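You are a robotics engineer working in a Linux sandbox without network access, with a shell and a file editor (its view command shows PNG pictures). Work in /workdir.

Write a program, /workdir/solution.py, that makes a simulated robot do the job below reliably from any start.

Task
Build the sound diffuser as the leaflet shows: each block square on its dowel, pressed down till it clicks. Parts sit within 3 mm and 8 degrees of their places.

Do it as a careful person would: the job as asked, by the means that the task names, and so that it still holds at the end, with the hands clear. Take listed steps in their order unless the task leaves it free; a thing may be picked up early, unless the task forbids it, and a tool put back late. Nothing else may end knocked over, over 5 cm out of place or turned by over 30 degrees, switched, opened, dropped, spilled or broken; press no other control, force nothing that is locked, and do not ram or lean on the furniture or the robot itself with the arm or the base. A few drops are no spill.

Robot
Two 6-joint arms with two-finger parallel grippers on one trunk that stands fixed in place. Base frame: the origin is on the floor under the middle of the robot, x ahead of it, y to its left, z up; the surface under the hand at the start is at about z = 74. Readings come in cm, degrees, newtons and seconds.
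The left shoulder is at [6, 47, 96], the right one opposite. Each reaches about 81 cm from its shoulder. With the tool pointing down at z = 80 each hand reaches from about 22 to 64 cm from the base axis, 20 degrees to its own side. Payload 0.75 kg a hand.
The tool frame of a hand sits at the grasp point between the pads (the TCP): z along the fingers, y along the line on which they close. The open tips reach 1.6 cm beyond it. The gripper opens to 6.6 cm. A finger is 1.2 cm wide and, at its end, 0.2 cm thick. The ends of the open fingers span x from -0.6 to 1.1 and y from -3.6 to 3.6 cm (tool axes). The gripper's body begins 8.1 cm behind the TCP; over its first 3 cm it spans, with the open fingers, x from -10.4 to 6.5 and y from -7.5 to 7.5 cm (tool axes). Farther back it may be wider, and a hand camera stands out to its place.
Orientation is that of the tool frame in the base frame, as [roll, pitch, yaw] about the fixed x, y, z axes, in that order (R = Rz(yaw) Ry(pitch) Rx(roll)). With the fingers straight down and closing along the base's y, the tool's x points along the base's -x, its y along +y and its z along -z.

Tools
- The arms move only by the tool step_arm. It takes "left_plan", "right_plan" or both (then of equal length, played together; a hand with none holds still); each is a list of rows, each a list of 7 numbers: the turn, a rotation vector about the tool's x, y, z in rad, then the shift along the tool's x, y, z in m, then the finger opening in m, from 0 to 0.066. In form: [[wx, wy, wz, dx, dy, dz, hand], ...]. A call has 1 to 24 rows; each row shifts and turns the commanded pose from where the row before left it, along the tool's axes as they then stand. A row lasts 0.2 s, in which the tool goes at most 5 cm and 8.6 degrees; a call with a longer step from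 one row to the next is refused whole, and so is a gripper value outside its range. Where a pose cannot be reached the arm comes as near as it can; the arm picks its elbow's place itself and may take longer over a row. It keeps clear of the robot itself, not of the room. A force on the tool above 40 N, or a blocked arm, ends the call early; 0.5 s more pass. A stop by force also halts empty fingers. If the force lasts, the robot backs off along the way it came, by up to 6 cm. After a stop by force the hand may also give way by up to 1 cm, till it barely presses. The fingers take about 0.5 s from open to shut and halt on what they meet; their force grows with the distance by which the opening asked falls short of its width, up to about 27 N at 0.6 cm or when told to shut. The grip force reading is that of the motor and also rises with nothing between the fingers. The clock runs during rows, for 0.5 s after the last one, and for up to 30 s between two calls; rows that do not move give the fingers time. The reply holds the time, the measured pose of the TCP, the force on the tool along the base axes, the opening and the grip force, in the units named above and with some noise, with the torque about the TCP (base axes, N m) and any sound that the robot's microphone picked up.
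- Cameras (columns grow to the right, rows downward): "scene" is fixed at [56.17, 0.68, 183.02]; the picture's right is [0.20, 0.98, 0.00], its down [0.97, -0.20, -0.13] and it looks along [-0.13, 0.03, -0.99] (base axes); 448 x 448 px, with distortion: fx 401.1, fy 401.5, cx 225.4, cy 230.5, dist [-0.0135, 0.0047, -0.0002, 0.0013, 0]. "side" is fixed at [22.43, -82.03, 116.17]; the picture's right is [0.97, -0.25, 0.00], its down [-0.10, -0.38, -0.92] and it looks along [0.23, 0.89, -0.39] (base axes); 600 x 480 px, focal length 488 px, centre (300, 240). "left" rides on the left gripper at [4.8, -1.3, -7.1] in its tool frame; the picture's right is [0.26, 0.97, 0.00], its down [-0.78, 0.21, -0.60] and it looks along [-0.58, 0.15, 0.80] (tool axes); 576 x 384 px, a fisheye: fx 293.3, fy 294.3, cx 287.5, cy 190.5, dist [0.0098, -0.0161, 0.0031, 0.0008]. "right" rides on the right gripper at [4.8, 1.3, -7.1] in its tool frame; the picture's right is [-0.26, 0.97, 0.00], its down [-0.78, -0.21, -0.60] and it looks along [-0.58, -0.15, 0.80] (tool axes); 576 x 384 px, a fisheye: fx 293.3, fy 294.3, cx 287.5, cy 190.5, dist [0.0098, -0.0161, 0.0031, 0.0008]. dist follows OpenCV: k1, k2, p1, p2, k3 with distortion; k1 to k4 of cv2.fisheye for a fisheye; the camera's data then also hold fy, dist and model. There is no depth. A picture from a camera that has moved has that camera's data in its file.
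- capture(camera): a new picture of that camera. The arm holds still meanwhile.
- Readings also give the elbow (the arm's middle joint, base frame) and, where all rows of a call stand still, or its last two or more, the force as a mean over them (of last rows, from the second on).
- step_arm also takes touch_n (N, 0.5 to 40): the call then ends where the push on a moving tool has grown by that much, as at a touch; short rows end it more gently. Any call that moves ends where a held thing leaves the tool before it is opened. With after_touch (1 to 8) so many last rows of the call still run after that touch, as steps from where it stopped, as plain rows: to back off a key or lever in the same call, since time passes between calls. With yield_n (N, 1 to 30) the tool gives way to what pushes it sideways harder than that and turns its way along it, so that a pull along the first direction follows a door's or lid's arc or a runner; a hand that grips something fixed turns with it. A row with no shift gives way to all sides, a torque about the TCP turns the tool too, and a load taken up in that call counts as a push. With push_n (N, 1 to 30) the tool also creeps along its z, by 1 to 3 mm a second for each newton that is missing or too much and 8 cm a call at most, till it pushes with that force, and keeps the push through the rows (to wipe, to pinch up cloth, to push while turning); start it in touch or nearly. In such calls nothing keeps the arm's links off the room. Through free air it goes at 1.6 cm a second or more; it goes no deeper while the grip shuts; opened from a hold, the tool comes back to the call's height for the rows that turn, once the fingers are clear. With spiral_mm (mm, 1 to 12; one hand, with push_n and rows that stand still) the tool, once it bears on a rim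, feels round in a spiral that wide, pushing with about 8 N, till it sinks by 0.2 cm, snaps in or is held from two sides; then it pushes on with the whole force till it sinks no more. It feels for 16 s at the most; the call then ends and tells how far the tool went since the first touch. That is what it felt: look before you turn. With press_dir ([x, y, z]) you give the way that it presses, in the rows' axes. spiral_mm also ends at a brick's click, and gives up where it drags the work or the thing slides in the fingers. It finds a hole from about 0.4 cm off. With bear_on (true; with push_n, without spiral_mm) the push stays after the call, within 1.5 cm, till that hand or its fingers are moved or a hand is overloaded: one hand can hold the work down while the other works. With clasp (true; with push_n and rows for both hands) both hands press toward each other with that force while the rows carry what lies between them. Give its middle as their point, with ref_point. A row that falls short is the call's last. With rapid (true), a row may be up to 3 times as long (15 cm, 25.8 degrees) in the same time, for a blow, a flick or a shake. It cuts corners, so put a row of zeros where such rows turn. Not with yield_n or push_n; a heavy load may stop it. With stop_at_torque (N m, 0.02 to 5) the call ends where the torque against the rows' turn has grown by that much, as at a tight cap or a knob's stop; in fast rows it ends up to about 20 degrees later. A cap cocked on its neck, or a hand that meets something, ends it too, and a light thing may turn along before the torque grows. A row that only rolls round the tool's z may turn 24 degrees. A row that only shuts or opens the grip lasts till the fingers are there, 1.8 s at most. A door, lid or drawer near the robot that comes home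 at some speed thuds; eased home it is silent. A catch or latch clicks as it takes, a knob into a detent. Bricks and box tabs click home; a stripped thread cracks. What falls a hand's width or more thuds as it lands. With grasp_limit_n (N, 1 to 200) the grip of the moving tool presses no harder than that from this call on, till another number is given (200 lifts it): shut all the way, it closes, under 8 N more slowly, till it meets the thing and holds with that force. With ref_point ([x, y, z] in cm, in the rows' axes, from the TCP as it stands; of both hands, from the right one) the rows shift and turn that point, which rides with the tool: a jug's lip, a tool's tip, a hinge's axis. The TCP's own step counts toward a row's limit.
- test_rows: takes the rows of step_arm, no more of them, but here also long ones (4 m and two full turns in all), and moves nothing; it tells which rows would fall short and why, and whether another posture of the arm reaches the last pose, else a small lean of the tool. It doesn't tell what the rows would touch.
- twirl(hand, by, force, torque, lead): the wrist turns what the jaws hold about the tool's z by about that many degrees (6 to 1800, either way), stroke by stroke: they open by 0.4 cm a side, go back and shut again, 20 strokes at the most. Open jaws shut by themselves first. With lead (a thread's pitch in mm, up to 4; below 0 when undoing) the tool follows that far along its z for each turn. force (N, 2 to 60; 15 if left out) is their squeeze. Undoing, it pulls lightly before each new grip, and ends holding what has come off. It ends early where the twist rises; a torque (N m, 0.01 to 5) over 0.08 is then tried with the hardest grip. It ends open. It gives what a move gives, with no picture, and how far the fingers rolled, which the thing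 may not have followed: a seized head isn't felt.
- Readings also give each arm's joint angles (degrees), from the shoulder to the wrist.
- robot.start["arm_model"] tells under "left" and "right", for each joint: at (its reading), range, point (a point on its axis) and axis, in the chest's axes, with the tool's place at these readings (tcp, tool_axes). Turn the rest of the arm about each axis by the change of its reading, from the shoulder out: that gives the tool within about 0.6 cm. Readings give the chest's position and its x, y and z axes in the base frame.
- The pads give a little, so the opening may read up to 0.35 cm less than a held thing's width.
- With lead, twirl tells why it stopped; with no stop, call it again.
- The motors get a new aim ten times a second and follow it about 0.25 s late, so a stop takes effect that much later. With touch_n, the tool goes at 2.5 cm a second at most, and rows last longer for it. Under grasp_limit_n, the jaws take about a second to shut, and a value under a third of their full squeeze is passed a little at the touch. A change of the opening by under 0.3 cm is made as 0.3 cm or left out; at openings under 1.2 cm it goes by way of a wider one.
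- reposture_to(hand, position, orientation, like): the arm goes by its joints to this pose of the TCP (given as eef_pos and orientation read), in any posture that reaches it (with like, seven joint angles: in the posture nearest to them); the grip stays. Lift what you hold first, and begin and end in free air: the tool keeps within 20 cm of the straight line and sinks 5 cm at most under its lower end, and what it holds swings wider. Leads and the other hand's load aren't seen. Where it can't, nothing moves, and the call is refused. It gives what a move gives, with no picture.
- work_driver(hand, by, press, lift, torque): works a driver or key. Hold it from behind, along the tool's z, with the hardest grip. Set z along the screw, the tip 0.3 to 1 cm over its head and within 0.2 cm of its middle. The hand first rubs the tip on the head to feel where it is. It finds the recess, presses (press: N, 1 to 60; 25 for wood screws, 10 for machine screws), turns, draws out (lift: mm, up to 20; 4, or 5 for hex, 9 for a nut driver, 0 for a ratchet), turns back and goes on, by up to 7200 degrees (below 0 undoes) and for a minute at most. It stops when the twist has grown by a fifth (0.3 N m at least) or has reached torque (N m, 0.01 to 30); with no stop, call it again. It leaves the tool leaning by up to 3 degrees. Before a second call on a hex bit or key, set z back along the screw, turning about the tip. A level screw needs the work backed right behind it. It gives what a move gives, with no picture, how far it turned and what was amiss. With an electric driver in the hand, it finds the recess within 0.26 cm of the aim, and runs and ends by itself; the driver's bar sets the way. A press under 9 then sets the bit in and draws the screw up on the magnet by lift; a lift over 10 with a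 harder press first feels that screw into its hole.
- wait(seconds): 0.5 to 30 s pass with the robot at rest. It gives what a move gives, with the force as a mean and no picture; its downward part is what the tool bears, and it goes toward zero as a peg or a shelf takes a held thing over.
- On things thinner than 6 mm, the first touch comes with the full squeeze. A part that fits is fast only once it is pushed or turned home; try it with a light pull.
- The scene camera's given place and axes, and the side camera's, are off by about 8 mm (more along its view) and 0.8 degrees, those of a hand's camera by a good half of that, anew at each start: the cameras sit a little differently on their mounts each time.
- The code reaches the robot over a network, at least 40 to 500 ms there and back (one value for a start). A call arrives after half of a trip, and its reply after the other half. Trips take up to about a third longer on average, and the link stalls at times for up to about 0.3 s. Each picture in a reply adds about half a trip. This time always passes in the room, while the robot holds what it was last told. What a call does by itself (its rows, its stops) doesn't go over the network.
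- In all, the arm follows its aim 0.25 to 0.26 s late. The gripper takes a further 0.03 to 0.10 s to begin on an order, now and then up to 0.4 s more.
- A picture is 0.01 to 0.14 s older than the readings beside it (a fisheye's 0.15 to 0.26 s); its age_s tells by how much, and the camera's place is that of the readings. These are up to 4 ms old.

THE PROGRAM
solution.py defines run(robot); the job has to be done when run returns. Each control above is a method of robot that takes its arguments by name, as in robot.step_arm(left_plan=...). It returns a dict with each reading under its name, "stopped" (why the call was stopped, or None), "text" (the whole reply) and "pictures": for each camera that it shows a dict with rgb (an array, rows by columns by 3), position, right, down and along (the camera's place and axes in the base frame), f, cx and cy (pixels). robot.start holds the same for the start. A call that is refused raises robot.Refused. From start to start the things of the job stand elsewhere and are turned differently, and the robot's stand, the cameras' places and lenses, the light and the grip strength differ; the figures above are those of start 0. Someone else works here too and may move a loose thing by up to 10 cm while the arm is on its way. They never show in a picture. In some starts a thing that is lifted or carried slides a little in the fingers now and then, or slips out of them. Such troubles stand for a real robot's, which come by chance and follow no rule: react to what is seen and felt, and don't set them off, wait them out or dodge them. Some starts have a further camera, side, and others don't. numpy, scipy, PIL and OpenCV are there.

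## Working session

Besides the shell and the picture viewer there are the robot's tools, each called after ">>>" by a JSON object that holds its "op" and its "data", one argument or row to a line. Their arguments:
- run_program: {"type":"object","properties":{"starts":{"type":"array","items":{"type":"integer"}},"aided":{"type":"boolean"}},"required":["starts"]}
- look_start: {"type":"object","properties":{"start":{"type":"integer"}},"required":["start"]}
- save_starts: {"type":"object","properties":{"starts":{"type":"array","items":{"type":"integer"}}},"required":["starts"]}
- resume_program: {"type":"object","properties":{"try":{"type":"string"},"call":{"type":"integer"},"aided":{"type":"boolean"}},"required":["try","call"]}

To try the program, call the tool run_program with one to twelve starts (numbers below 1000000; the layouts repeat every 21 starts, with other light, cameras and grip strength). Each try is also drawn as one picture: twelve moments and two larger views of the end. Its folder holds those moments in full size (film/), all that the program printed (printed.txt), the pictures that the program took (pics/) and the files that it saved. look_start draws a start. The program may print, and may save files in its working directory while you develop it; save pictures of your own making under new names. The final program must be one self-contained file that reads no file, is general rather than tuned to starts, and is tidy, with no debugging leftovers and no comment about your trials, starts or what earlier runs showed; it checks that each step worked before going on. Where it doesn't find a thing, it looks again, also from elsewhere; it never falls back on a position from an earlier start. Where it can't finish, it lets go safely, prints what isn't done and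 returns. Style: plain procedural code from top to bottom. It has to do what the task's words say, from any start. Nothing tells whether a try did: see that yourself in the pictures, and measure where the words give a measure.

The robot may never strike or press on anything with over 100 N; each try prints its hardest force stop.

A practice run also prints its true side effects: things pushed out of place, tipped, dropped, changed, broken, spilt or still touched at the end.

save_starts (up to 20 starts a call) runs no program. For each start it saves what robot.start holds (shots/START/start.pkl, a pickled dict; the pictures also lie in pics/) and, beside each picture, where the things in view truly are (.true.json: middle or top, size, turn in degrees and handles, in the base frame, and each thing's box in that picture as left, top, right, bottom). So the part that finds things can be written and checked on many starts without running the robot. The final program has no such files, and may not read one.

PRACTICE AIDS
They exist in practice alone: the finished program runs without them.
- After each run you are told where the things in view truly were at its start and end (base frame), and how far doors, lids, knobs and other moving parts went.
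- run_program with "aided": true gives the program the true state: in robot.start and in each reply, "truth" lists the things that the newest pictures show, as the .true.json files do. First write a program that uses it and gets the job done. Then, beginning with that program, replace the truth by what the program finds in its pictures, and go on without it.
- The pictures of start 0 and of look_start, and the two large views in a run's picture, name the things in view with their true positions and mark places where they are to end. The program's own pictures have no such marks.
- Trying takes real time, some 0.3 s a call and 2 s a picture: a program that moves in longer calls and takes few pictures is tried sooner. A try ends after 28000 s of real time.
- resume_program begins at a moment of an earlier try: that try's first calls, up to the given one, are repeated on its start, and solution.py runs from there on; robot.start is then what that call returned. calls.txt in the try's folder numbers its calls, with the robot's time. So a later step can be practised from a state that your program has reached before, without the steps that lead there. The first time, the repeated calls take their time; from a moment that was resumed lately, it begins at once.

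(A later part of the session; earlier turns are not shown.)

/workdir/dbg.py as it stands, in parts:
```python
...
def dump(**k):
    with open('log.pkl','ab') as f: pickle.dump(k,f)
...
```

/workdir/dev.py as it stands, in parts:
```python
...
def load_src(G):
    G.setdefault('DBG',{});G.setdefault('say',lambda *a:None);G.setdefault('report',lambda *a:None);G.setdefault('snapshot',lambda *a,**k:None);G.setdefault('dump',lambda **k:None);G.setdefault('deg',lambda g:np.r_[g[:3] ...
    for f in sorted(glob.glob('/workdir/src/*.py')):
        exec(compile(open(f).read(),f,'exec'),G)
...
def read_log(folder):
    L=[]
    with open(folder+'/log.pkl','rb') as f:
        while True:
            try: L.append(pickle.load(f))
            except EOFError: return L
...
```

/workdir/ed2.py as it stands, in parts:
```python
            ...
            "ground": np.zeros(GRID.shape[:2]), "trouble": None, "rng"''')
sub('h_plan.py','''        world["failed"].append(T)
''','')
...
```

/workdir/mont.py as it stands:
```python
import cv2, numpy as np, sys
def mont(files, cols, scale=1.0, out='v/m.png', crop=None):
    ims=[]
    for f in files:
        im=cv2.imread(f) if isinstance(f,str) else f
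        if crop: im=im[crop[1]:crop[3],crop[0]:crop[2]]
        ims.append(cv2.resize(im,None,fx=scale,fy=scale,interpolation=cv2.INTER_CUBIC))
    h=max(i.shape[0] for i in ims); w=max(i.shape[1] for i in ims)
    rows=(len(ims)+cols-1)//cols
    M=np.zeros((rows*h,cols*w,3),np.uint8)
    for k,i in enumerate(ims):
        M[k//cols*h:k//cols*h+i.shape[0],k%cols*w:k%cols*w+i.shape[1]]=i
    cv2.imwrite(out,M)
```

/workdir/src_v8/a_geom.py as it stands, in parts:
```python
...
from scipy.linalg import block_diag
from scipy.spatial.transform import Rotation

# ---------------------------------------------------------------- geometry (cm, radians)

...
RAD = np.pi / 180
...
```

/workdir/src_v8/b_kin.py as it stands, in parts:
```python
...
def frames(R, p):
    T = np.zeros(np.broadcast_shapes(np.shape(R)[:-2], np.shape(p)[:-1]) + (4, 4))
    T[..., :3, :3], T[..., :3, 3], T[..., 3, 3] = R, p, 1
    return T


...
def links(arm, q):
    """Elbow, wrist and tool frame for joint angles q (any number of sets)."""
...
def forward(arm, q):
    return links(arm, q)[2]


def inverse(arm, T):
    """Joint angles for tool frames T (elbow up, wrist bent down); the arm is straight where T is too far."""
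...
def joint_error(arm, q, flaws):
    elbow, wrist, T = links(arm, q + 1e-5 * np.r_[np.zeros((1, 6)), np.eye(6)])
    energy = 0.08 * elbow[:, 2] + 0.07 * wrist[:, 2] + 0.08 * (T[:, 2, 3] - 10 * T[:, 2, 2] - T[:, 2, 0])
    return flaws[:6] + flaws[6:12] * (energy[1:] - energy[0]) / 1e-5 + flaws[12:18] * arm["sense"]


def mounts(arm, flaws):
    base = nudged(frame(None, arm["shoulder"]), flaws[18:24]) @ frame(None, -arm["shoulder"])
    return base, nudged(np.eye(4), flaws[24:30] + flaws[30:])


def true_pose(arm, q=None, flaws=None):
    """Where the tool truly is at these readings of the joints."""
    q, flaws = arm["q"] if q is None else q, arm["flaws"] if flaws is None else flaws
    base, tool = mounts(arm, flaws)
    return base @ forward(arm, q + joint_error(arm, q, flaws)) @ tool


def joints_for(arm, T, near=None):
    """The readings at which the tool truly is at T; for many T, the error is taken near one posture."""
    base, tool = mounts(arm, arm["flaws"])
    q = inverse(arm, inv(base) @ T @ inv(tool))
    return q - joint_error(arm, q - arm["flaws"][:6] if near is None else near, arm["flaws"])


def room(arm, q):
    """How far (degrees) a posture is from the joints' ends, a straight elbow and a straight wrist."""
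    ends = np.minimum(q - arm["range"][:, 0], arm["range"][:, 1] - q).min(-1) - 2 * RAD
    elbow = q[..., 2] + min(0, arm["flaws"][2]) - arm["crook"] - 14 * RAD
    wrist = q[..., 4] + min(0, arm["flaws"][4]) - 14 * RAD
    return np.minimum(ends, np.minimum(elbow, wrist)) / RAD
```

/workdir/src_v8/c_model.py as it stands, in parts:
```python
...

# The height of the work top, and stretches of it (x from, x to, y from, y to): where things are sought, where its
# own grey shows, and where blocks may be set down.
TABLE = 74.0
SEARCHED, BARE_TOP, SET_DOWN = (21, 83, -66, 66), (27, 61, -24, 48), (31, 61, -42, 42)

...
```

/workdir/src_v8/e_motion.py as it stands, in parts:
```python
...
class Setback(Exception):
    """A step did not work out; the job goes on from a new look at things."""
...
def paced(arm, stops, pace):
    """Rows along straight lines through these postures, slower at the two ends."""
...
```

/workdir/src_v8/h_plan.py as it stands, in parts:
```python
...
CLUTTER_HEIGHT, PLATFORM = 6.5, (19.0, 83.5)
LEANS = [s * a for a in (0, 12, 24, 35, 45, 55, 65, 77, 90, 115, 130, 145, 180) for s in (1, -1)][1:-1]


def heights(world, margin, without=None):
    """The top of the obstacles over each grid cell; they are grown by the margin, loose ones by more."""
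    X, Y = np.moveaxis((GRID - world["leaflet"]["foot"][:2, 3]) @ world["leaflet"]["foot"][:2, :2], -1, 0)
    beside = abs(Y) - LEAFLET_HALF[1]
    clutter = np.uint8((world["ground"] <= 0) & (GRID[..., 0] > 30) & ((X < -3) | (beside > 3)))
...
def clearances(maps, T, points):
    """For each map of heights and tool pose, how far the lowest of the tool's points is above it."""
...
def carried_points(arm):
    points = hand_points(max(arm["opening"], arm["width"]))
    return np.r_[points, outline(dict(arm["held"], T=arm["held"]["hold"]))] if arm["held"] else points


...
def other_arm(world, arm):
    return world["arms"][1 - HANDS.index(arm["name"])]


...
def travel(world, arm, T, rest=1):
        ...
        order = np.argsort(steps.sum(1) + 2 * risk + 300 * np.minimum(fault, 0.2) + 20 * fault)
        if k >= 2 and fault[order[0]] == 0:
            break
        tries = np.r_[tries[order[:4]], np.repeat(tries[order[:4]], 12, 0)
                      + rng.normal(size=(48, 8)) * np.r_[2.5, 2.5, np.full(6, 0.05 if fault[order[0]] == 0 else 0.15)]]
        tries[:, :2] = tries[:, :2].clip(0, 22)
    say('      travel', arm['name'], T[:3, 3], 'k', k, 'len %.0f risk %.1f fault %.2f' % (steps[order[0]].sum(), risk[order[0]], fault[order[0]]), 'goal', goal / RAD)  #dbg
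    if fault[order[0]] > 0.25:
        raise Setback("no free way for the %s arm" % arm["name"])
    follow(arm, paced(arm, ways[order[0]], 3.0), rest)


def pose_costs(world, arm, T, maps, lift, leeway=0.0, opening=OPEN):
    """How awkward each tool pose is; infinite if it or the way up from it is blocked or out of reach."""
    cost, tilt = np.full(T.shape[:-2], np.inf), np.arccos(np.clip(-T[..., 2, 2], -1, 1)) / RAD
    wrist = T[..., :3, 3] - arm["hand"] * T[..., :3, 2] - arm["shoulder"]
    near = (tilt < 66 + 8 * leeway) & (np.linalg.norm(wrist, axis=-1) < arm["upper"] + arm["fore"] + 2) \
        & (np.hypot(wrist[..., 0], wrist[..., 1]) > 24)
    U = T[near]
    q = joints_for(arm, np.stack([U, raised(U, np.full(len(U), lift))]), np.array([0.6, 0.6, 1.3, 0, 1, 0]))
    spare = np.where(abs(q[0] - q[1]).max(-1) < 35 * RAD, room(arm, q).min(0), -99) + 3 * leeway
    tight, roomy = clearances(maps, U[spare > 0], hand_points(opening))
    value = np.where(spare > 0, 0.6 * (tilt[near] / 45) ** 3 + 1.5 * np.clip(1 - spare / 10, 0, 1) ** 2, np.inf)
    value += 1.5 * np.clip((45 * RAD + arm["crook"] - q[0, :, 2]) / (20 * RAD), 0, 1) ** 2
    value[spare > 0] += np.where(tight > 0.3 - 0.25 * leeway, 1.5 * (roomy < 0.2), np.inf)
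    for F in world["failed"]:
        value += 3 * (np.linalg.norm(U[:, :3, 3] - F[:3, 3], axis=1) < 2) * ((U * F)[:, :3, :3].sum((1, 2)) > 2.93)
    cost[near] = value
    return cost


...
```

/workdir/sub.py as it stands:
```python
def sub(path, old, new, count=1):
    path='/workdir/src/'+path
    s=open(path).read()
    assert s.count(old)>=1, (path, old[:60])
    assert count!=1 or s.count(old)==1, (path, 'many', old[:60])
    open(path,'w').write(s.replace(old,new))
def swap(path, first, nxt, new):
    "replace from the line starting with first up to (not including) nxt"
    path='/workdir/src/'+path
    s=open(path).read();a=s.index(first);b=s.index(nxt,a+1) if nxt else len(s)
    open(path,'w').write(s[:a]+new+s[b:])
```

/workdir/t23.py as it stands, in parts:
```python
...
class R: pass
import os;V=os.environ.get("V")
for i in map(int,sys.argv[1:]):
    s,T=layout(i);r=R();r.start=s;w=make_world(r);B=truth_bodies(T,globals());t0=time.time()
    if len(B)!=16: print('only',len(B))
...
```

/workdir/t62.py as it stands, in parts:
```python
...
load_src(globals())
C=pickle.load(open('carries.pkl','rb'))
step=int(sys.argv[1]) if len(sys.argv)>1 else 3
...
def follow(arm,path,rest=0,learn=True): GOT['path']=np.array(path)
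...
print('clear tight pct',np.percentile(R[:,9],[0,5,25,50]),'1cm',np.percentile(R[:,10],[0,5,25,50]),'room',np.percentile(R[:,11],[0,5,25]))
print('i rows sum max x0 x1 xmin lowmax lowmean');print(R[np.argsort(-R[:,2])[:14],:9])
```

```bash
cd /workdir; cat > n_travel.py <<'E'
from scipy.special import ndtr
import os
FRONT_EDGE = 26.5
W=float(os.environ.get('W',60));RW=float(os.environ.get('RW',4));HW=float(os.environ.get('HW',.1));ROUNDS=int(os.environ.get('ROUNDS',12));DENSE=int(os.environ.get('DENSE',0))
def drop_risk(block, poses):
    P = poses @ block["hold"]
    height = (P[..., 2, 3] - abs(P[..., 2, :3]) @ block["half"] - TABLE).clip(0)
    return HW * height + W * ndtr((FRONT_EDGE - P[..., 0, 3]) / (0.7 + 0.7 * height))

def travel(world, arm, T, rest=1):
    rng, here, goal = world["rng"], true_pose(arm), joints_for(arm, T)
    maps, points = [heights(world, 0.1), heights(world, 2.2)], carried_points(arm)
    base, tool = mounts(arm, arm["flaws"])
    error = joint_error(arm, (arm["q"] + goal) / 2, arm["flaws"])
    other = links(other_arm(world, arm), other_arm(world, arm)["q"])
    other = np.array([other[1], other[2][:3, 3] - 8 * other[2][:3, 2]])
    share = np.linspace(0, 1, 10)[1:, None]
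    N=60
    tries = np.c_[rng.uniform(0, 14, (N, 2)), rng.normal(size=(N, 6)) * 0.06, rng.uniform(0,1,N), rng.uniform(0,3,(N,2)), rng.normal(size=(N,3))*[3,0,2]]
    tries[:, 3] -= rng.uniform(0, 0.25, N)*(1-tries[:,8])
    tries[0] = 0
    buried = max(-clearances(maps, here, points)[0], 0) * np.r_[1 - share[:, 0] ** 2, np.zeros(3 * len(share))]
    for k in range(ROUNDS):
        A=frames(here[:3,:3], here[:3,3]+tries[:,[9,9,0]]*[1,0,1]);B=frames(T[:3,:3], T[:3,3]+tries[:,[10,10,1]]*[1,0,1])
        first = joints_for(arm, A, arm["q"])
        last = joints_for(arm, B, goal)
        middle = forward(arm, (first + last) / 2 + tries[:, 2:8])
        straight = (forward(arm, first) + forward(arm, last))[:, :3, 3] / 2
        middle[:, :3, 3] += tries[:, 8:9] * (straight - middle[:, :3, 3]) + tries[:, 11:14]
        ways = np.stack(np.broadcast_arrays(arm["q"], first, inverse(arm, middle), last, goal), 1)
        q = (ways[:, :-1, None] * (1 - share) + ways[:, 1:, None] * share).reshape(len(ways), -1, 6)
        drift = np.linspace(1, 0, q.shape[1])[:, None] * (joint_error(arm, arm["q"], arm["flaws"]) - error) \
            + np.linspace(0, 1, q.shape[1])[:, None] * (joint_error(arm, goal, arm["flaws"]) - error)
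        poses = base @ forward(arm, q + error + drift) @ tool
        tight, wide = clearances(maps, poses, points)
        steps = np.linalg.norm(np.diff(poses[..., :3, 3], axis=1), axis=-1) + 8 * np.abs(np.diff(q, axis=1)).max(-1)
        body = poses[..., :3, 3] - 10 * poses[..., :3, 2]
        apart = np.linalg.norm(body[..., None, :] - other, axis=-1).min(-1)
        cramped = min(0, room(arm, ways[0, ::4]).min()) - room(arm, q) - 1
        fault = sum(np.maximum(x, 0).max(1) for x in (-tight - buried, cramped, min(22, apart[0, 0] - 1) - apart))
        risk = ((RW*np.clip(2 - wide[:, 1:], 0, 4) + drop_risk(arm['held'], poses[:, 1:])) * steps).sum(1)
        order = np.argsort(steps.sum(1) + risk + 3000 * np.minimum(fault, 0.2) + 200 * fault)
        s=1 if fault[order[0]] == 0 else 3
        tries = np.r_[tries[order[:4]], np.repeat(tries[order[:4]], 12, 0)
                      + rng.normal(size=(48, 14)) * rng.uniform(0.2,1.2,(48,1)) * np.r_[2.5, 2.5, np.full(6, 0.05*s), .2, 1.5,1.5,2,2,2]]
        tries[:, :2] = tries[:, :2].clip(0, 22)
    if fault[order[0]] > 0.25:
        raise Setback("no free way for the %s arm" % arm["name"])
    follow(arm, paced(arm, ways[order[0]], 3.0), rest)
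E
python3 - <<'E'
s=open('/workdir/t62.py').read()
s=s.replace("C=pickle.load","import os\nif os.environ.get('NEW'): exec(open(os.environ['NEW']).read())\nC=pickle.load").replace("print('i rows","if os.environ.get('V'): print('i rows")
open('/workdir/t62.py','w').write(s)
E
(NEW=n_travel.py V=1 python3 t62.py 2 /tmp/R1.npy > /tmp/a1 &  NEW=n_travel.py ROUNDS=24 python3 t62.py 2 /tmp/R2.npy > /tmp/a2; wait); cat /tmp/a1 /tmp/a2
```

```text
n 253 s/plan 0.16 rows 22.2 P(off|slip) 0.0043 sum p 0.095 max low 7.9 mean low 5.4
clear tight pct [-0.08  1.54  2.    2.16] 1cm [-5.34  0.13  1.64  2.  ] room [-0.29  5.32 10.84]
i rows sum max x0 x1 xmin lowmax lowmean
[[ 34.    29.     0.96   0.2   44.36  35.12  35.12  12.67   8.38]
 [410.    25.     0.89   0.16  39.25  37.81  37.81  14.57  11.3 ]
 [284.    16.     0.82   0.08  31.73  42.01  31.73  14.26   8.12]
 [482.    32.     0.8    0.2   41.21  35.68  35.68  13.24   7.86]
 [422.    39.     0.67   0.21  38.75  32.05  32.05   9.11   6.82]
 [298.    26.     0.62   0.15  37.26  36.45  36.45  11.09   8.84]
 [296.    28.     0.49   0.09  30.6   40.87  30.6   12.46   9.99]
 [ 78.    13.     0.48   0.11  44.95  31.79  31.79   9.04   6.26]
 [330.    34.     0.46   0.11  31.52  44.28  30.42   8.07   5.65]
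 [372.    35.     0.46   0.13  29.63  32.9   29.63   7.02   5.33]
 [168.    29.     0.44   0.07  48.68  31.98  31.35   5.66   4.13]
 [ 52.    30.     0.42   0.04  37.6   41.51  37.6   11.43   8.89]
 [ 10.    44.     0.35   0.06  59.02  32.13  32.13   9.59   7.54]
 [ 28.    19.     0.35   0.13  54.31  32.07  32.07   6.66   5.31]]
n 253 s/plan 0.28 rows 22.1 P(off|slip) 0.0040 sum p 0.089 max low 7.7 mean low 5.2
clear tight pct [-0.07  1.56  2.02  2.14] 1cm [-5.34  0.18  1.62  2.04] room [-0.06  4.99 10.84]
```

```bash
cd /workdir; cp -r src /tmp/src_before; python3 - <<'E'
from sub import *
sub('a_geom.py','from scipy.spatial.transform import Rotation\n','from scipy.spatial.transform import Rotation\nfrom scipy.special import ndtr\n')
sub('c_model.py','''# The height of the work top, and stretches of it (x from, x to, y from, y to): where things are sought, where its
# own grey shows, and where blocks may be set down.
TABLE = 74.0
''','''# The height of the work top, its near edge, and stretches of it (x from, x to, y from, y to): where things are
# sought, where its own grey shows, and where blocks may be set down.
TABLE, NEAR_EDGE = 74.0, 27.0
''')
swap('h_plan.py','def travel(','def pose_costs(','''def fall_risk(x, height):
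    """The chance that a block which slips out here, at this height over the table, tumbles over the near edge."""
    return ndtr((NEAR_EDGE - x) / (0.7 + 0.7 * np.maximum(height, 0)))


def carry_risk(block, poses):
    """How bad it would be to lose the held block at these tool poses."""
    P = poses @ block["hold"]
    height = P[..., 2, 3] - abs(P[..., 2, :3]) @ block["half"] - TABLE
    return 0.1 * height + 60 * fall_risk(P[..., 0, 3], height)


def ways_to(arm, T, shapes):
    """Five postures along a way to the true pose T, for each of these shapes."""
    here, goal = true_pose(arm), joints_for(arm, T)
    first = joints_for(arm, frames(here[:3, :3], here[:3, 3] + shapes[:, :3]), arm["q"])
    last = joints_for(arm, frames(T[:3, :3], T[:3, 3] + shapes[:, 3:6]), goal)
    middle = forward(arm, (first + last) / 2 + shapes[:, 10:])
    bulge = (middle - (forward(arm, first) + forward(arm, last)) / 2)[:, :3, 3]
    middle[:, :3, 3] += shapes[:, 6:9] - shapes[:, 9:10] * bulge
    return np.stack(np.broadcast_arrays(arm["q"], first, inverse(arm, middle), last, goal), 1)


def rate_ways(world, arm, ways, maps):
    """For each way, its cost, and by how much it runs into something, a joint's end or the other arm."""
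    share, points = np.linspace(0, 1, 10)[1:, None], carried_points(arm)
    q = (ways[:, :-1, None] * (1 - share) + ways[:, 1:, None] * share).reshape(len(ways), -1, 6)
    base, tool = mounts(arm, arm["flaws"])
    error = np.linspace(*(joint_error(arm, end, arm["flaws"]) for end in ways[0, ::4]), q.shape[1])
    poses = base @ forward(arm, q + error) @ tool
    tight, wide = clearances(maps, poses, points)
    buried = max(-clearances(maps, true_pose(arm), points)[0], 0) * np.r_[1 - share[:, 0] ** 2, np.zeros(27)]
    _, wrist, hand = links(other_arm(world, arm), other_arm(world, arm)["q"])
    body = poses[..., :3, 3] - 10 * poses[..., :3, 2]
    apart = np.linalg.norm(body[..., None, :] - [wrist, hand[:3, 3] - 8 * hand[:3, 2]], axis=-1).min(-1)
    cramped = min(0, room(arm, ways[0, ::4]).min()) - room(arm, q) - 1
    fault = sum(np.maximum(x, 0).max(1) for x in (-tight - buried, cramped, min(22, apart[0, 0] - 1) - apart))
    steps = np.linalg.norm(np.diff(poses[..., :3, 3], axis=1), axis=-1) + 8 * np.abs(np.diff(q, axis=1)).max(-1)
    risk = 4 * np.clip(2 - wide, 0, 4) + (carry_risk(arm["held"], poses) if arm["held"] else 0)
    return ((1 + risk[:, 1:]) * steps).sum(1) + 3000 * np.minimum(fault, 0.2) + 200 * fault, fault


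def travel(world, arm, T, rest=1):
    """Take the tool to the true pose T by a short way well clear of everything; a block is carried low and well
    inside the table's edge."""
    rng, maps = world["rng"], [heights(world, 0.1), heights(world, 2.2)]
    shapes = np.r_[[np.zeros(len(WAY_SHAPE))], WAY_SHAPE + WAY_SPREAD * rng.normal(size=(80, len(WAY_SHAPE)))]
    for k in range(24):
        shapes[:, [2, 5]] = shapes[:, [2, 5]].clip(0, 22)
        ways = ways_to(arm, T, shapes)
        cost, fault = rate_ways(world, arm, ways, maps)
        best = np.argsort(cost)[:4]
        if k >= 12 and fault[best[0]] == 0:
            break
        change = WAY_SPREAD * rng.normal(size=(48, len(WAY_SHAPE))) * rng.uniform(0.1, 0.8, (48, 1))
        shapes = np.r_[shapes[best], np.repeat(shapes[best], 12, 0) + change * (2.5 if fault[best[0]] else 1)]
    say('      travel', arm['name'], T[:3, 3], 'k', k, 'cost %.0f fault %.2f' % (cost[best[0]], fault[best[0]]), 'goal', ways[0, -1] / RAD)  #dbg
    if fault[best[0]] > 0.25:
        raise Setback("no free way for the %s arm" % arm["name"])
    follow(arm, paced(arm, ways[best[0]], 3.0), rest)


''')
sub('h_plan.py','''for s in (1, -1)][1:-1]
''','''for s in (1, -1)][1:-1]

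# The shape of a way: the tool's shift off its start, off its goal and half way, how far the middle is drawn to the
# straight line, and how far each joint swerves there. These are the usual values and their spreads.
WAY_SHAPE = np.r_[0.5, 0, 6, 0.5, 0, 6, 0, 0, 0, 0.5, 0, -0.06, 0, 0, 0, 0]
WAY_SPREAD = np.r_[1.5, 0.7, 4, 1.5, 0.7, 4, 3, 2, 3, 0.35, np.full(6, 0.07)]
''')
E
cat > t64.py <<'E'
# collect travels with an empty hand
from dev import *
load_src(globals())
out=[]
for F in sorted(glob.glob('runs/025_*')):
    L=read_log(F);B={l['n']:l for l in L if l['what']=='before'}
    for n in sorted(B):
        if n-1 not in B or n<12: continue
        w0,w1=B[n-1]['world'],B[n]['world']
        for k in (0,1):
            a0,a1=w0['arms'][k],w1['arms'][k]
            if a0['held'] or a1['held'] or np.abs(a0['q']-a1['q']).max()<.3: continue
            out.append(dict(F=F,n=n,k=k,entry=B[n],q0=a0['q'],sense0=a0['sense']))
print(len(out));pickle.dump(out,open('empties.pkl','wb'))
E
python3 t64.py
cat > t62.py <<'E'
# replan travels offline (argv: pickle, step, out); report clearance and the chance that a dropped block leaves the table
from dev import *
import sys,re,copy,zlib,time,os
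from scipy.stats import norm
load_src(globals())
if os.environ.get('OLD'): exec(open('/workdir/src_v8/h_plan.py').read())
if os.environ.get('SET'): exec(os.environ['SET'])
C=pickle.load(open(sys.argv[1],'rb'));step=int(sys.argv[2])
GOT={}
def follow(arm,path,rest=0,learn=True): GOT['path']=np.array(path)
def world_of(c):
    e=copy.deepcopy(c['entry']);w=e['world']
    w['ground']=np.frombuffer(zlib.decompress(w['ground']),np.int8).reshape(328,608)/30.
    arm=w['arms'][c['k']];T=true_pose(arm);arm['q'],arm['sense']=c['q0'],c['sense0']
    return w,arm,T
R=[];t0=time.time()
for i,c in list(enumerate(C))[::step]:
    w,arm,T=world_of(c)
    try: travel(w,arm,T)
    except Setback as e: print(i,c['F'],c['n'],e);continue
    tool=np.array([true_pose(arm,q) for q in np.r_[[arm['q']],GOT['path']]])
    P=tool@arm['held']['hold'] if arm['held'] else tool
    half=arm['held']['half'] if arm['held'] else np.zeros(3);low=P[:,2,3]-abs(P[:,2,:3])@half-TABLE
    v=np.diff(P[:,0,3],prepend=P[0,0,3])/0.2
    p=norm.cdf(-(P[:,0,3]+0.15*v-26.5)/(0.7+0.7*np.maximum(low,0)))
    dense=np.array([true_pose(arm,a+(b-a)*s) for a,b in zip(np.r_[[arm['q']],GOT['path'][:-1]],GOT['path']) for s in (.33,.67,1)])
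    cl=clearances([heights(w,0.1),heights(w,1.0)],dense,carried_points(arm))
    R.append([i,len(P),p.sum(),p.max(),P[0,0,3],P[-1,0,3],P[:,0,3].min(),low.max(),low.mean(),cl[0].min(),cl[1].min(),room(arm,GOT['path']).min(),(cl[1]<0.5).sum()/3,(cl[1]<1.5).sum()/3])
R=np.array(R);np.save(sys.argv[3],R)
print('n',len(R),'s/plan %.2f'%((time.time()-t0)/len(R)),'rows %.1f'%R[:,1].mean(),'P(off|slip) %.4f'%(R[:,2].sum()/R[:,1].sum()),'sum p %.3f'%R[:,2].mean(),'max low %.1f'%R[:,7].mean(),'mean low %.1f'%R[:,8].mean())
print('clear tight pct',np.percentile(R[:,9],[0,2,5,25,50]),'1cm',np.percentile(R[:,10],[0,2,5,25,50]),'room',np.percentile(R[:,11],[0,5,25]),'rows close %.2f %.2f'%tuple(R[:,12:14].mean(0)))
if os.environ.get('V'): print('i rows sum max x0 x1 xmin lowmax lowmean');print(R[np.argsort(-R[:,2])[:14],:9])
E
(OLD=1 python3 t62.py carries.pkl 2 /tmp/R0.npy > /tmp/a1; OLD=1 python3 t62.py empties.pkl 2 /tmp/E0.npy >> /tmp/a1) & (python3 t62.py carries.pkl 2 /tmp/R1.npy > /tmp/a2; python3 t62.py empties.pkl 2 /tmp/E1.npy >> /tmp/a2); wait; echo OLD; cat /tmp/a1; echo NEW; cat /tmp/a2
```

```text
437
OLD
n 253 s/plan 0.08 rows 21.9 P(off|slip) 0.0190 sum p 0.416 max low 9.3 mean low 6.6
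clear tight pct [-1.06  0.98  1.21  2.09  2.41] 1cm [-5.47 -0.89  0.55  1.61  2.09] room [-0.48  5.65 12.71] rows close 0.04 0.21
n 219 s/plan 0.09 rows 21.4 P(off|slip) 0.1809 sum p 3.877 max low 23.8 mean low 17.1
clear tight pct [0.69 0.9  1.07 1.59 2.17] 1cm [-1.02  0.49  0.84  1.31  1.6 ] room [-0.36  7.93 14.17] rows close 0.02 0.29
NEW
n 253 s/plan 0.20 rows 22.2 P(off|slip) 0.0041 sum p 0.092 max low 7.9 mean low 5.4
clear tight pct [-1.1   0.65  1.03  1.89  2.09] 1cm [-2.25 -0.92 -0.62  1.36  1.9 ] room [-0.06  4.83 10.82] rows close 0.07 0.32
n 219 s/plan 0.18 rows 21.3 P(off|slip) 0.1932 sum p 4.117 max low 23.4 mean low 16.8
clear tight pct [0.69 0.94 1.18 1.7  2.15] 1cm [-1.02  0.56  0.94  1.32  1.65] room [ 1.15  7.67 13.9 ] rows close 0.02 0.26
```

```bash
cd /workdir; python3 - <<'E'
from sub import *
sub('h_plan.py','tight, wide = clearances(maps, poses, points)','tight, near, wide = clearances(maps, poses, points)')
sub('h_plan.py','risk = 4 * np.clip(2 - wide, 0, 4) + (carry_risk(arm["held"], poses) if arm["held"] else 0)\n','risk = 3 * np.clip(2 - wide, 0, 4) + 8 * np.clip(2 - near, 0, 4)\n    risk += carry_risk(arm["held"], poses) if arm["held"] else 0\n')
sub('h_plan.py','[heights(world, 0.1), heights(world, 2.2)]\n    shapes','[heights(world, margin) for margin in (0.1, 1.0, 2.2)]\n    shapes')
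E
python3 t62.py carries.pkl 2 /tmp/R1.npy > /tmp/a2 & python3 t62.py empties.pkl 2 /tmp/E1.npy > /tmp/a1; wait; cat /tmp/a2 /tmp/a1; python3 - <<'E'
import numpy as np
np.set_printoptions(precision=2,suppress=True,linewidth=200)
for a,b in (('R0','R1'),('E0','E1')):
    A=np.load('/tmp/%s.npy'%a);B=np.load('/tmp/%s.npy'%b)
    d=B[:,10]-A[:,10];k=np.argsort(np.minimum(B[:,10],1.5)-np.minimum(A[:,10],1.5))[:8]
    print(np.c_[A[k][:,[0,1,9,10,12]],B[k][:,[1,9,10,12]]])
    k=np.argsort(B[:,9])[:5];print(np.c_[A[k][:,[0,1,9,10,12]],B[k][:,[1,9,10,12]]])
E
```

```text
n 253 s/plan 0.24 rows 22.2 P(off|slip) 0.0042 sum p 0.094 max low 7.9 mean low 5.3
clear tight pct [-1.07  0.84  1.18  2.02  2.14] 1cm [-1.49 -0.88  0.55  1.51  2.01] room [-0.9   5.1  10.91] rows close 0.03 0.21
n 219 s/plan 0.21 rows 21.4 P(off|slip) 0.1956 sum p 4.193 max low 23.6 mean low 17.0
clear tight pct [0.69 0.96 1.19 1.69 2.2 ] 1cm [-1.02  0.57  0.94  1.34  1.69] room [ 1.15  8.11 14.15] rows close 0.01 0.25
[[296.    26.     3.8    0.69   0.    22.    -0.02  -0.92   1.67]
 [410.    24.     2.59   2.39   0.    27.     0.63  -0.11   0.33]
 [168.    28.     1.76   1.76   0.    30.     1.76   0.41   0.33]
 [468.    26.     2.17   2.05   0.    26.     2.04   0.8    0.  ]
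 [ 12.    13.     2.07   1.     0.    12.     2.07   0.52   0.  ]
 [  8.    13.     1.97  -0.51   1.    12.     1.97  -0.95   0.67]
 [150.    18.     2.47  -0.6    1.    19.     2.14  -0.89   0.67]
 [ 64.    19.     2.5    2.5    0.    20.     1.94   1.26   0.  ]]
[[ 18.    40.    -1.06  -1.08   1.    40.    -1.07  -1.09   1.  ]
 [262.    15.    -0.76  -0.76   1.    15.    -0.73  -0.73   1.  ]
 [296.    26.     3.8    0.69   0.    22.    -0.02  -0.92   1.67]
 [410.    24.     2.59   2.39   0.    27.     0.63  -0.11   0.33]
 [486.    18.     0.58   0.57   0.    18.     0.74   0.74   0.  ]]
[[236.    17.     2.47   1.54   0.    18.     2.62   1.37   0.  ]
 [302.    15.     1.95   1.33   0.    17.     1.95   1.25   0.  ]
 [ 60.    25.     2.75   1.45   0.    24.     1.84   1.4    0.  ]
 [120.    25.     2.17   1.42   0.    26.     3.8    1.38   0.  ]
 [ 42.    21.     3.28   1.03   0.    21.     1.63   1.01   0.  ]
 [134.    13.     1.77   1.3    0.    13.     2.3    1.29   0.  ]
 [ 14.    17.     1.02   1.01   0.    18.     1.02   1.01   0.  ]
 [ 12.    28.     1.39   1.39   0.    28.     1.39   1.39   0.  ]]
[[ 26.    22.     0.69   0.69   0.    21.     0.69   0.69   0.  ]
 [334.    19.     0.81   0.68   0.    22.     0.81   0.68   0.  ]
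 [402.    23.     0.71   0.71   0.    24.     0.84   0.84   0.  ]
 [152.    11.     0.92   0.92   0.    12.     0.92   0.92   0.  ]
 [ 94.    20.     0.92  -1.02   0.33  21.     0.92  -1.02   0.33]]
```

```bash
cd /workdir; python3 - <<'E'
from sub import *
sub('h_plan.py','+ 8 * np.clip(2 - near, 0, 4)','+ 25 * np.clip(1.8 - near, 0, 4)')
sub('h_plan.py','np.linspace(0, 1, 10)[1:, None], carried','np.linspace(0, 1, 13)[1:, None], carried')
sub('h_plan.py','''    buried = max(-clearances(maps, true_pose(arm), points)[0], 0) * np.r_[1 - share[:, 0] ** 2, np.zeros(27)]
''','''    buried = max(-clearances(maps, true_pose(arm), points)[0], 0) * np.pad(1 - share[:, 0] ** 2, (0, 3 * len(share)))
''')
E
cat > cmp62.py <<'E'
import numpy as np
np.set_printoptions(precision=2,suppress=True,linewidth=200)
for a,b in (('R0','R1'),('E0','E1')):
    A=np.load('/tmp/%s.npy'%a);B=np.load('/tmp/%s.npy'%b)
    k=np.argsort(np.minimum(B[:,10],1.5)-np.minimum(A[:,10],1.5))[:6]
    print(np.c_[A[k][:,[0,1,9,10,12]],B[k][:,[1,9,10,12]]])
E
V=1 python3 t62.py carries.pkl 2 /tmp/R1.npy > /tmp/a2 & python3 t62.py empties.pkl 2 /tmp/E1.npy > /tmp/a1; wait; cat /tmp/a2 /tmp/a1; python3 cmp62.py
```

```text
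n 253 s/plan 0.30 rows 22.2 P(off|slip) 0.0043 sum p 0.095 max low 7.9 mean low 5.3
clear tight pct [-1.06  0.89  1.19  1.97  2.11] 1cm [-1.49 -0.72  0.75  1.48  1.97] room [-0.13  3.85 11.21] rows close 0.02 0.21
i rows sum max x0 x1 xmin lowmax lowmean
[[410.    26.     1.03   0.17  39.25  37.81  37.81  14.72  12.05]
 [ 34.    29.     0.88   0.2   44.36  35.12  35.12  13.43   7.43]
 [482.    33.     0.86   0.21  41.21  35.68  35.68  13.23   9.81]
 [284.    17.     0.78   0.08  31.73  42.01  31.73  14.26  10.69]
 [296.    24.     0.74   0.09  30.6   40.87  30.6   11.12   7.58]
 [422.    39.     0.72   0.21  38.75  32.05  32.05   9.77   7.46]
 [372.    34.     0.56   0.13  29.63  32.9   29.63   2.95   2.44]
 [298.    28.     0.54   0.14  37.26  36.45  36.45  11.07   8.67]
 [330.    35.     0.43   0.05  31.52  44.28  31.52   7.84   6.02]
 [438.    13.     0.37   0.07  30.84  31.95  30.84   6.     4.74]
 [286.    18.     0.35   0.2   28.75  37.41  28.75   5.42   4.71]
 [ 78.    12.     0.34   0.1   44.95  31.79  31.79   8.09   5.24]
 [480.    22.     0.34   0.1   43.31  40.68  40.68  13.79   7.6 ]
 [ 28.    18.     0.33   0.11  54.31  32.07  32.07   6.61   5.15]]
n 219 s/plan 0.25 rows 21.5 P(off|slip) 0.1932 sum p 4.151 max low 23.7 mean low 17.0
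clear tight pct [0.69 0.96 1.19 1.72 2.18] 1cm [-1.02  0.57  0.94  1.34  1.69] room [ 1.15  8.11 13.79] rows close 0.01 0.23
[[296.    26.     3.8    0.69   0.    24.     0.24  -0.9    1.33]
 [108.    12.     1.77   1.77   0.    14.     1.77   0.89   0.  ]
 [462.    16.     2.33   2.27   0.    17.     2.09   0.9    0.  ]
 [384.    23.     2.16   2.15   0.    23.     2.16   0.94   0.  ]
 [  8.    13.     1.97  -0.51   1.    11.     1.97  -1.     0.67]
 [ 64.    19.     2.5    2.5    0.    21.     1.97   1.13   0.  ]]
[[ 60.    25.     2.75   1.45   0.    24.     2.36   1.43   0.  ]
 [302.    15.     1.95   1.33   0.    16.     1.95   1.32   0.  ]
 [134.    13.     1.77   1.3    0.    14.     1.77   1.3    0.  ]
 [236.    17.     2.47   1.54   0.    18.     2.88   1.5    0.  ]
 [120.    25.     2.17   1.42   0.    26.     3.92   1.42   0.  ]
 [ 14.    17.     1.02   1.01   0.    17.     1.02   1.01   0.  ]]
```

```bash
cd /workdir; cat > t65.py <<'E'
from dev import *
import sys,copy,zlib
load_src(globals())
C=pickle.load(open('carries.pkl','rb'))
GOT={}
def follow(arm,path,rest=0,learn=True): GOT['path']=np.array(path)
say=print
for i in map(int,sys.argv[1:]):
  c=C[i]
  for seed in range(4):
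    e=copy.deepcopy(c['entry']);w=e['world']
    if seed: w['rng']=np.random.default_rng(seed)
    w['ground']=np.frombuffer(zlib.decompress(w['ground']),np.int8).reshape(328,608)/30.
    arm=w['arms'][c['k']];T=true_pose(arm);arm['q'],arm['sense']=c['q0'],c['sense0']
    travel(w,arm,T)
    tool=np.array([true_pose(arm,q) for q in np.r_[[arm['q']],GOT['path']]])
    cl=clearances([heights(w,m) for m in (.1,1,2.2)],tool,carried_points(arm))
    if seed==0: print(np.c_[tool[:,:3,3],np.array(cl).T,room(arm,np.r_[[arm['q']],GOT['path']])])
    else: print(np.min(cl,1))
E
python3 t65.py 296
```

```text
      travel right [40.62 -2.35 92.11] k 12 cost 482 fault 0.00 goal [ 65.21  32.11  82.16 -52.49  53.88  84.54]
[[ 30.35 -21.43  79.67   3.35   3.35  -2.13  24.26]
 [ 31.29 -21.25  80.71   4.39  -0.34  -1.27  24.81]
 [ 33.12 -21.25  82.78   1.52   1.52   0.58  25.9 ]
 [ 34.91 -21.7   84.79   3.61   3.61   2.65  27.  ]
 [ 36.33 -22.32  86.25   5.57   4.49   4.49  27.52]
 [ 36.6  -22.25  85.94   6.08   4.95   4.95  26.06]
 [ 37.08 -22.23  85.73   6.85   5.57   5.57  24.6 ]
 [ 37.74 -22.2   85.64   7.47   7.47   6.36  23.14]
 [ 38.57 -22.14  85.68   6.93   6.93   6.93  21.69]
 [ 39.57 -22.02  85.88   6.58   6.58   6.58  20.23]
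 [ 40.68 -21.81  86.23   6.43   6.43   6.43  18.78]
 [ 41.9  -21.49  86.77   6.5    6.5    6.5   17.34]
 [ 43.18 -21.05  87.48   6.8    6.8    6.8   15.89]
 [ 44.49 -20.47  88.37   7.35   7.35   7.35  14.45]
 [ 44.05 -18.75  88.34   7.07   7.07   7.07  16.42]
 [ 43.29 -16.87  88.18   6.7    6.7    6.7   19.26]
 [ 42.64 -15.05  88.19   6.54   6.54   1.99  22.14]
 [ 42.12 -13.19  88.43   6.38   2.22   0.53  25.05]
 [ 41.67 -11.24  88.93   2.64   2.29   0.83  27.97]
 [ 41.23  -9.16  89.73   3.     2.74   1.52  30.89]
 [ 40.71  -6.91  90.84   3.72   3.4    0.57  33.77]
 [ 40.04  -4.54  92.23   4.87   4.81   2.2   36.57]
 [ 40.29  -2.76  92.39   5.03   2.47   2.44  37.04]
 [ 40.62  -2.35  92.1    4.75   2.18   2.17  35.89]]
      travel right [40.62 -2.35 92.11] k 12 cost 348 fault 0.00 goal [ 65.21  32.11  82.16 -52.49  53.88  84.54]
[ 1.68  1.68 -2.13]
      travel right [40.62 -2.35 92.11] k 12 cost 496 fault 0.00 goal [ 65.21  32.11  82.16 -52.49  53.88  84.54]
[ 1.52 -0.33 -2.13]
      travel right [40.62 -2.35 92.11] k 12 cost 446 fault 0.00 goal [ 65.21  32.11  82.16 -52.49  53.88  84.54]
[ 2.37 -0.79 -2.13]
```

```bash
cd /workdir; cat > t66.py <<'E'
from dev import *
import sys,copy,zlib,time
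load_src(globals())
C=pickle.load(open('carries.pkl','rb'))
def search(w,arm,T,maps,rounds,sparse,keep,lo,hi,first):
    rng=np.random.default_rng(1);n=len(WAY_SHAPE)
    shapes = np.r_[[np.zeros(n)], WAY_SHAPE + WAY_SPREAD * rng.normal(size=(first, n))]
    for k in range(rounds):
        shapes[:, [2, 5]] = shapes[:, [2, 5]].clip(0, 22)
        cost, fault = rate_ways(w, arm, ways_to(arm, T, shapes), maps)
        best = np.argsort(cost)[:keep]
        change = WAY_SPREAD * rng.normal(size=(48, n)) * rng.uniform(lo, hi, (48, 1))*(rng.random((48,n))<sparse)
        shapes = np.r_[shapes[best], np.repeat(shapes[best], 48//keep, 0) + change * (2.5 if fault[best[0]] else 1)]
    return cost[best[0]]
V=[(13,1,4,.1,.8,80),(24,1,4,.1,.8,80),(13,.3,4,.2,1.3,80),(13,.3,2,.2,1.3,80),(13,.2,4,.3,1.5,80),(20,.3,4,.2,1.3,200),(20,.3,2,.1,1.5,200)]
R=[]
for i in list(range(int(sys.argv[1]),506,24))+[296,410,482,34][int(sys.argv[1])%2::2]:
    c=C[i];e=copy.deepcopy(c['entry']);w=e['world']
    w['ground']=np.frombuffer(zlib.decompress(w['ground']),np.int8).reshape(328,608)/30.
    arm=w['arms'][c['k']];T=true_pose(arm);arm['q'],arm['sense']=c['q0'],c['sense0']
    maps=[heights(w,m) for m in (.1,1,2.2)]
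    R.append([search(w,arm,T,maps,*v) for v in V])
R=np.array(R);print((R/R.min(1,keepdims=True)).mean(0),(R/R.min(1,keepdims=True)).max(0));print(R[-2:])
E
python3 t66.py 0 > /tmp/a1 & python3 t66.py 7 > /tmp/a2; wait; cat /tmp/a1 /tmp/a2
```

```text
[1.07 1.03 1.06 1.06 1.07 1.04 1.03] [1.23 1.13 1.3  1.23 1.27 1.29 1.41]
[[333.27 323.07 310.92 341.8  337.9  385.31 299.  ]
 [225.97 214.39 225.64 232.69 198.97 189.77 204.23]]
[1.08 1.05 1.05 1.03 1.04 1.02 1.02] [1.22 1.15 1.11 1.11 1.26 1.1  1.09]
[[237.85 234.98 225.49 228.68 232.87 229.19 228.27]
 [248.43 239.9  221.68 232.82 221.66 223.33 220.27]]
```

```bash
cd /workdir; python3 - <<'E'
from sub import *
swap('h_plan.py','    shapes = np.r_[[np.zeros(len(WAY_SHAPE))]',"    say('      travel'",'''    shapes = np.r_[[np.zeros(len(WAY_SHAPE))], WAY_SHAPE + WAY_SPREAD * rng.normal(size=(120, len(WAY_SHAPE)))]
    for _ in range(20):
        shapes[:, [2, 5]] = shapes[:, [2, 5]].clip(0, 22)
        ways = ways_to(arm, T, shapes)
        cost, fault = rate_ways(world, arm, ways, maps)
        best = np.argsort(cost)[:4]
        children = np.repeat(shapes[best], 12, 0)
        change = WAY_SPREAD * rng.normal(size=children.shape) * (rng.random(children.shape) < 0.3)
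        shapes = np.r_[shapes[best], children + change * rng.uniform(0.2, 3.0 if fault[best[0]] else 1.3, (48, 1))]
''')
sub('h_plan.py',"'k', k, ","")
E
V=1 python3 t62.py carries.pkl 2 /tmp/R1.npy > /tmp/a2 & python3 t62.py empties.pkl 2 /tmp/E1.npy > /tmp/a1; wait; cat /tmp/a2 /tmp/a1; python3 cmp62.py; cat t23.py
```

```text
n 253 s/plan 0.41 rows 22.3 P(off|slip) 0.0041 sum p 0.090 max low 7.7 mean low 5.2
clear tight pct [-1.06  0.97  1.21  1.97  2.06] 1cm [-1.45 -0.63  0.66  1.55  1.98] room [-0.63  4.68 10.3 ] rows close 0.02 0.20
i rows sum max x0 x1 xmin lowmax lowmean
[[296.    24.     1.22   0.2   30.6   40.87  30.6   12.88   9.22]
 [410.    26.     0.99   0.16  39.25  37.81  37.81  14.57  11.9 ]
 [284.    18.     0.9    0.08  31.73  42.01  31.73  14.26  11.29]
 [ 34.    29.     0.87   0.2   44.36  35.12  35.12  13.06   7.46]
 [482.    32.     0.84   0.21  41.21  35.68  35.68  13.19   8.27]
 [422.    39.     0.7    0.21  38.75  32.05  32.05   9.02   7.37]
 [298.    26.     0.53   0.15  37.26  36.45  36.45  11.     8.03]
 [372.    35.     0.44   0.13  29.63  32.9   29.63   7.35   5.45]
 [ 78.    13.     0.39   0.11  44.95  31.79  31.79   8.25   5.75]
 [286.    17.     0.34   0.2   28.75  37.41  28.75   5.44   4.75]
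 [480.    24.     0.32   0.1   43.31  40.68  40.68  13.78   6.94]
 [ 32.    15.     0.32   0.1   56.62  40.33  40.33  13.42   8.35]
 [ 28.    19.     0.31   0.13  54.31  32.07  32.07   6.85   5.39]
 [412.    10.     0.28   0.11  41.24  32.6   32.6    6.74   4.95]]
n 219 s/plan 0.32 rows 21.5 P(off|slip) 0.2002 sum p 4.298 max low 23.5 mean low 16.8
clear tight pct [0.64 0.96 1.17 1.61 2.05] 1cm [-1.02  0.55  0.92  1.31  1.63] room [ 1.15  7.76 13.94] rows close 0.01 0.26
[[108.    12.     1.77   1.77   0.    14.     1.77  -0.24   0.33]
 [462.    16.     2.33   2.27   0.    18.     2.24   0.78   0.  ]
 [410.    24.     2.59   2.39   0.    26.     2.05   0.98   0.  ]
 [  8.    13.     1.97  -0.51   1.    12.     1.97  -1.01   0.33]
 [ 64.    19.     2.5    2.5    0.    21.     1.87   1.07   0.  ]
 [ 12.    13.     2.07   1.     0.    11.     2.07   0.58   0.  ]]
[[ 60.    25.     2.75   1.45   0.    24.     1.14   1.13   0.  ]
 [120.    25.     2.17   1.42   0.    28.     1.84   1.23   0.  ]
 [302.    15.     1.95   1.33   0.    17.     1.95   1.17   0.  ]
 [230.    23.     1.67   1.35   0.    23.     1.5    1.26   0.  ]
 [364.    16.     1.22   1.22   0.    15.     1.22   1.13   0.  ]
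 [  4.    22.     1.31   1.31   0.    22.     1.23   1.23   0.  ]]
# planner-only simulation on all layouts
from dev import *
import sys,time
load_src(globals())
def layout(i):
    if i<20: return shot(i)
    L=read_log('runs/011_start41');return [l for l in L if 'start' in l][0]['start'],all_truth(L)
class R: pass
import os;V=os.environ.get("V")
for i in map(int,sys.argv[1:]):
    s,T=layout(i);r=R();r.start=s;w=make_world(r);B=truth_bodies(T,globals());t0=time.time()
    if len(B)!=16: print('only',len(B))
    for b in B:
        c=[t for t in w['things'] if t['kind']==b['kind'] and t['state']=='lost']
        if c: put(w,c[0],b['T'],0);c[0]['hole']=2
    for a in w['arms']: a['park']=pointing([26,50*np.sign(a['shoulder'][1]),105])
    pic=s['pictures']['scene'];v=make_view(pic,w['scene']['T'],np.eye(4),table_tone(pic,w['scene']['T']));w['leaflet']=find_leaflet([v])
    w['ground'][:]=-3;w['ground'][(GRID[...,0]>26)&(GRID[...,1]>-42)&(GRID[...,1]<52)]=3
    for b in B: cv2.fillConvexPoly(w['ground'],footprint(b,2.5),3)
    msg='';steps=0
    while next_cell(w) and steps<60:
        steps+=1;cell=next_cell(w);kind=PLAN[cell[0]][cell[1]];blocks=[t for t in known(w) if t['kind']==kind and not t['cell']];askew=False
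        if not blocks: msg+=' NOBLOCK';break
        for lee in (0.,1.):
            plan=make_plan(w,cell,lee)
            (cost,arm,grip),b=min(((choose_grip(w,plan,b,lee),b) for b in blocks),key=lambda e:e[0][0])
            if np.isfinite(cost): break
        else:
            for b in blocks:
                cost,arm,grip,_=choose_rough_grip(w,b);askew=True
                if np.isfinite(cost): break
            else: msg+=' STUCK %s %s onward %.1f'%(cell,[(b['T'][:3,3],b['T'][:3,2]) for b in blocks],plan['onward'].min());break
            msg+=' <haul %s %.1f cant %.0f>'%(b['T'][:2,3],cost,np.degrees(np.arcsin((b['T']@grip)[2,1])))
        b.update(state='held',hold=inv(grip),askew=askew);arm['held']=b
        try: T_,seat=choose_station(w,arm,cell)
        except Setback: msg+=' NOPLACE';break
        arm['held']=None
        if seat: put_on_board(w,b,cell,T_);msg+=' %s%s%.0f'%(kind[0],'!'*int(lee),np.degrees(np.arccos(-(T_@grip)[2,2])))
        else: put(w,b,T_,0);msg+=' .'+'!'*int(lee)+('%s%s%.0f'%(T_[:2,3].round(),T_[:3,2].round(1),cost) if V else '')
    print(i,'leaflet',w['leaflet']['foot'][:2,3],'steps',steps,'%.0fs'%(time.time()-t0),msg,flush=True)
```

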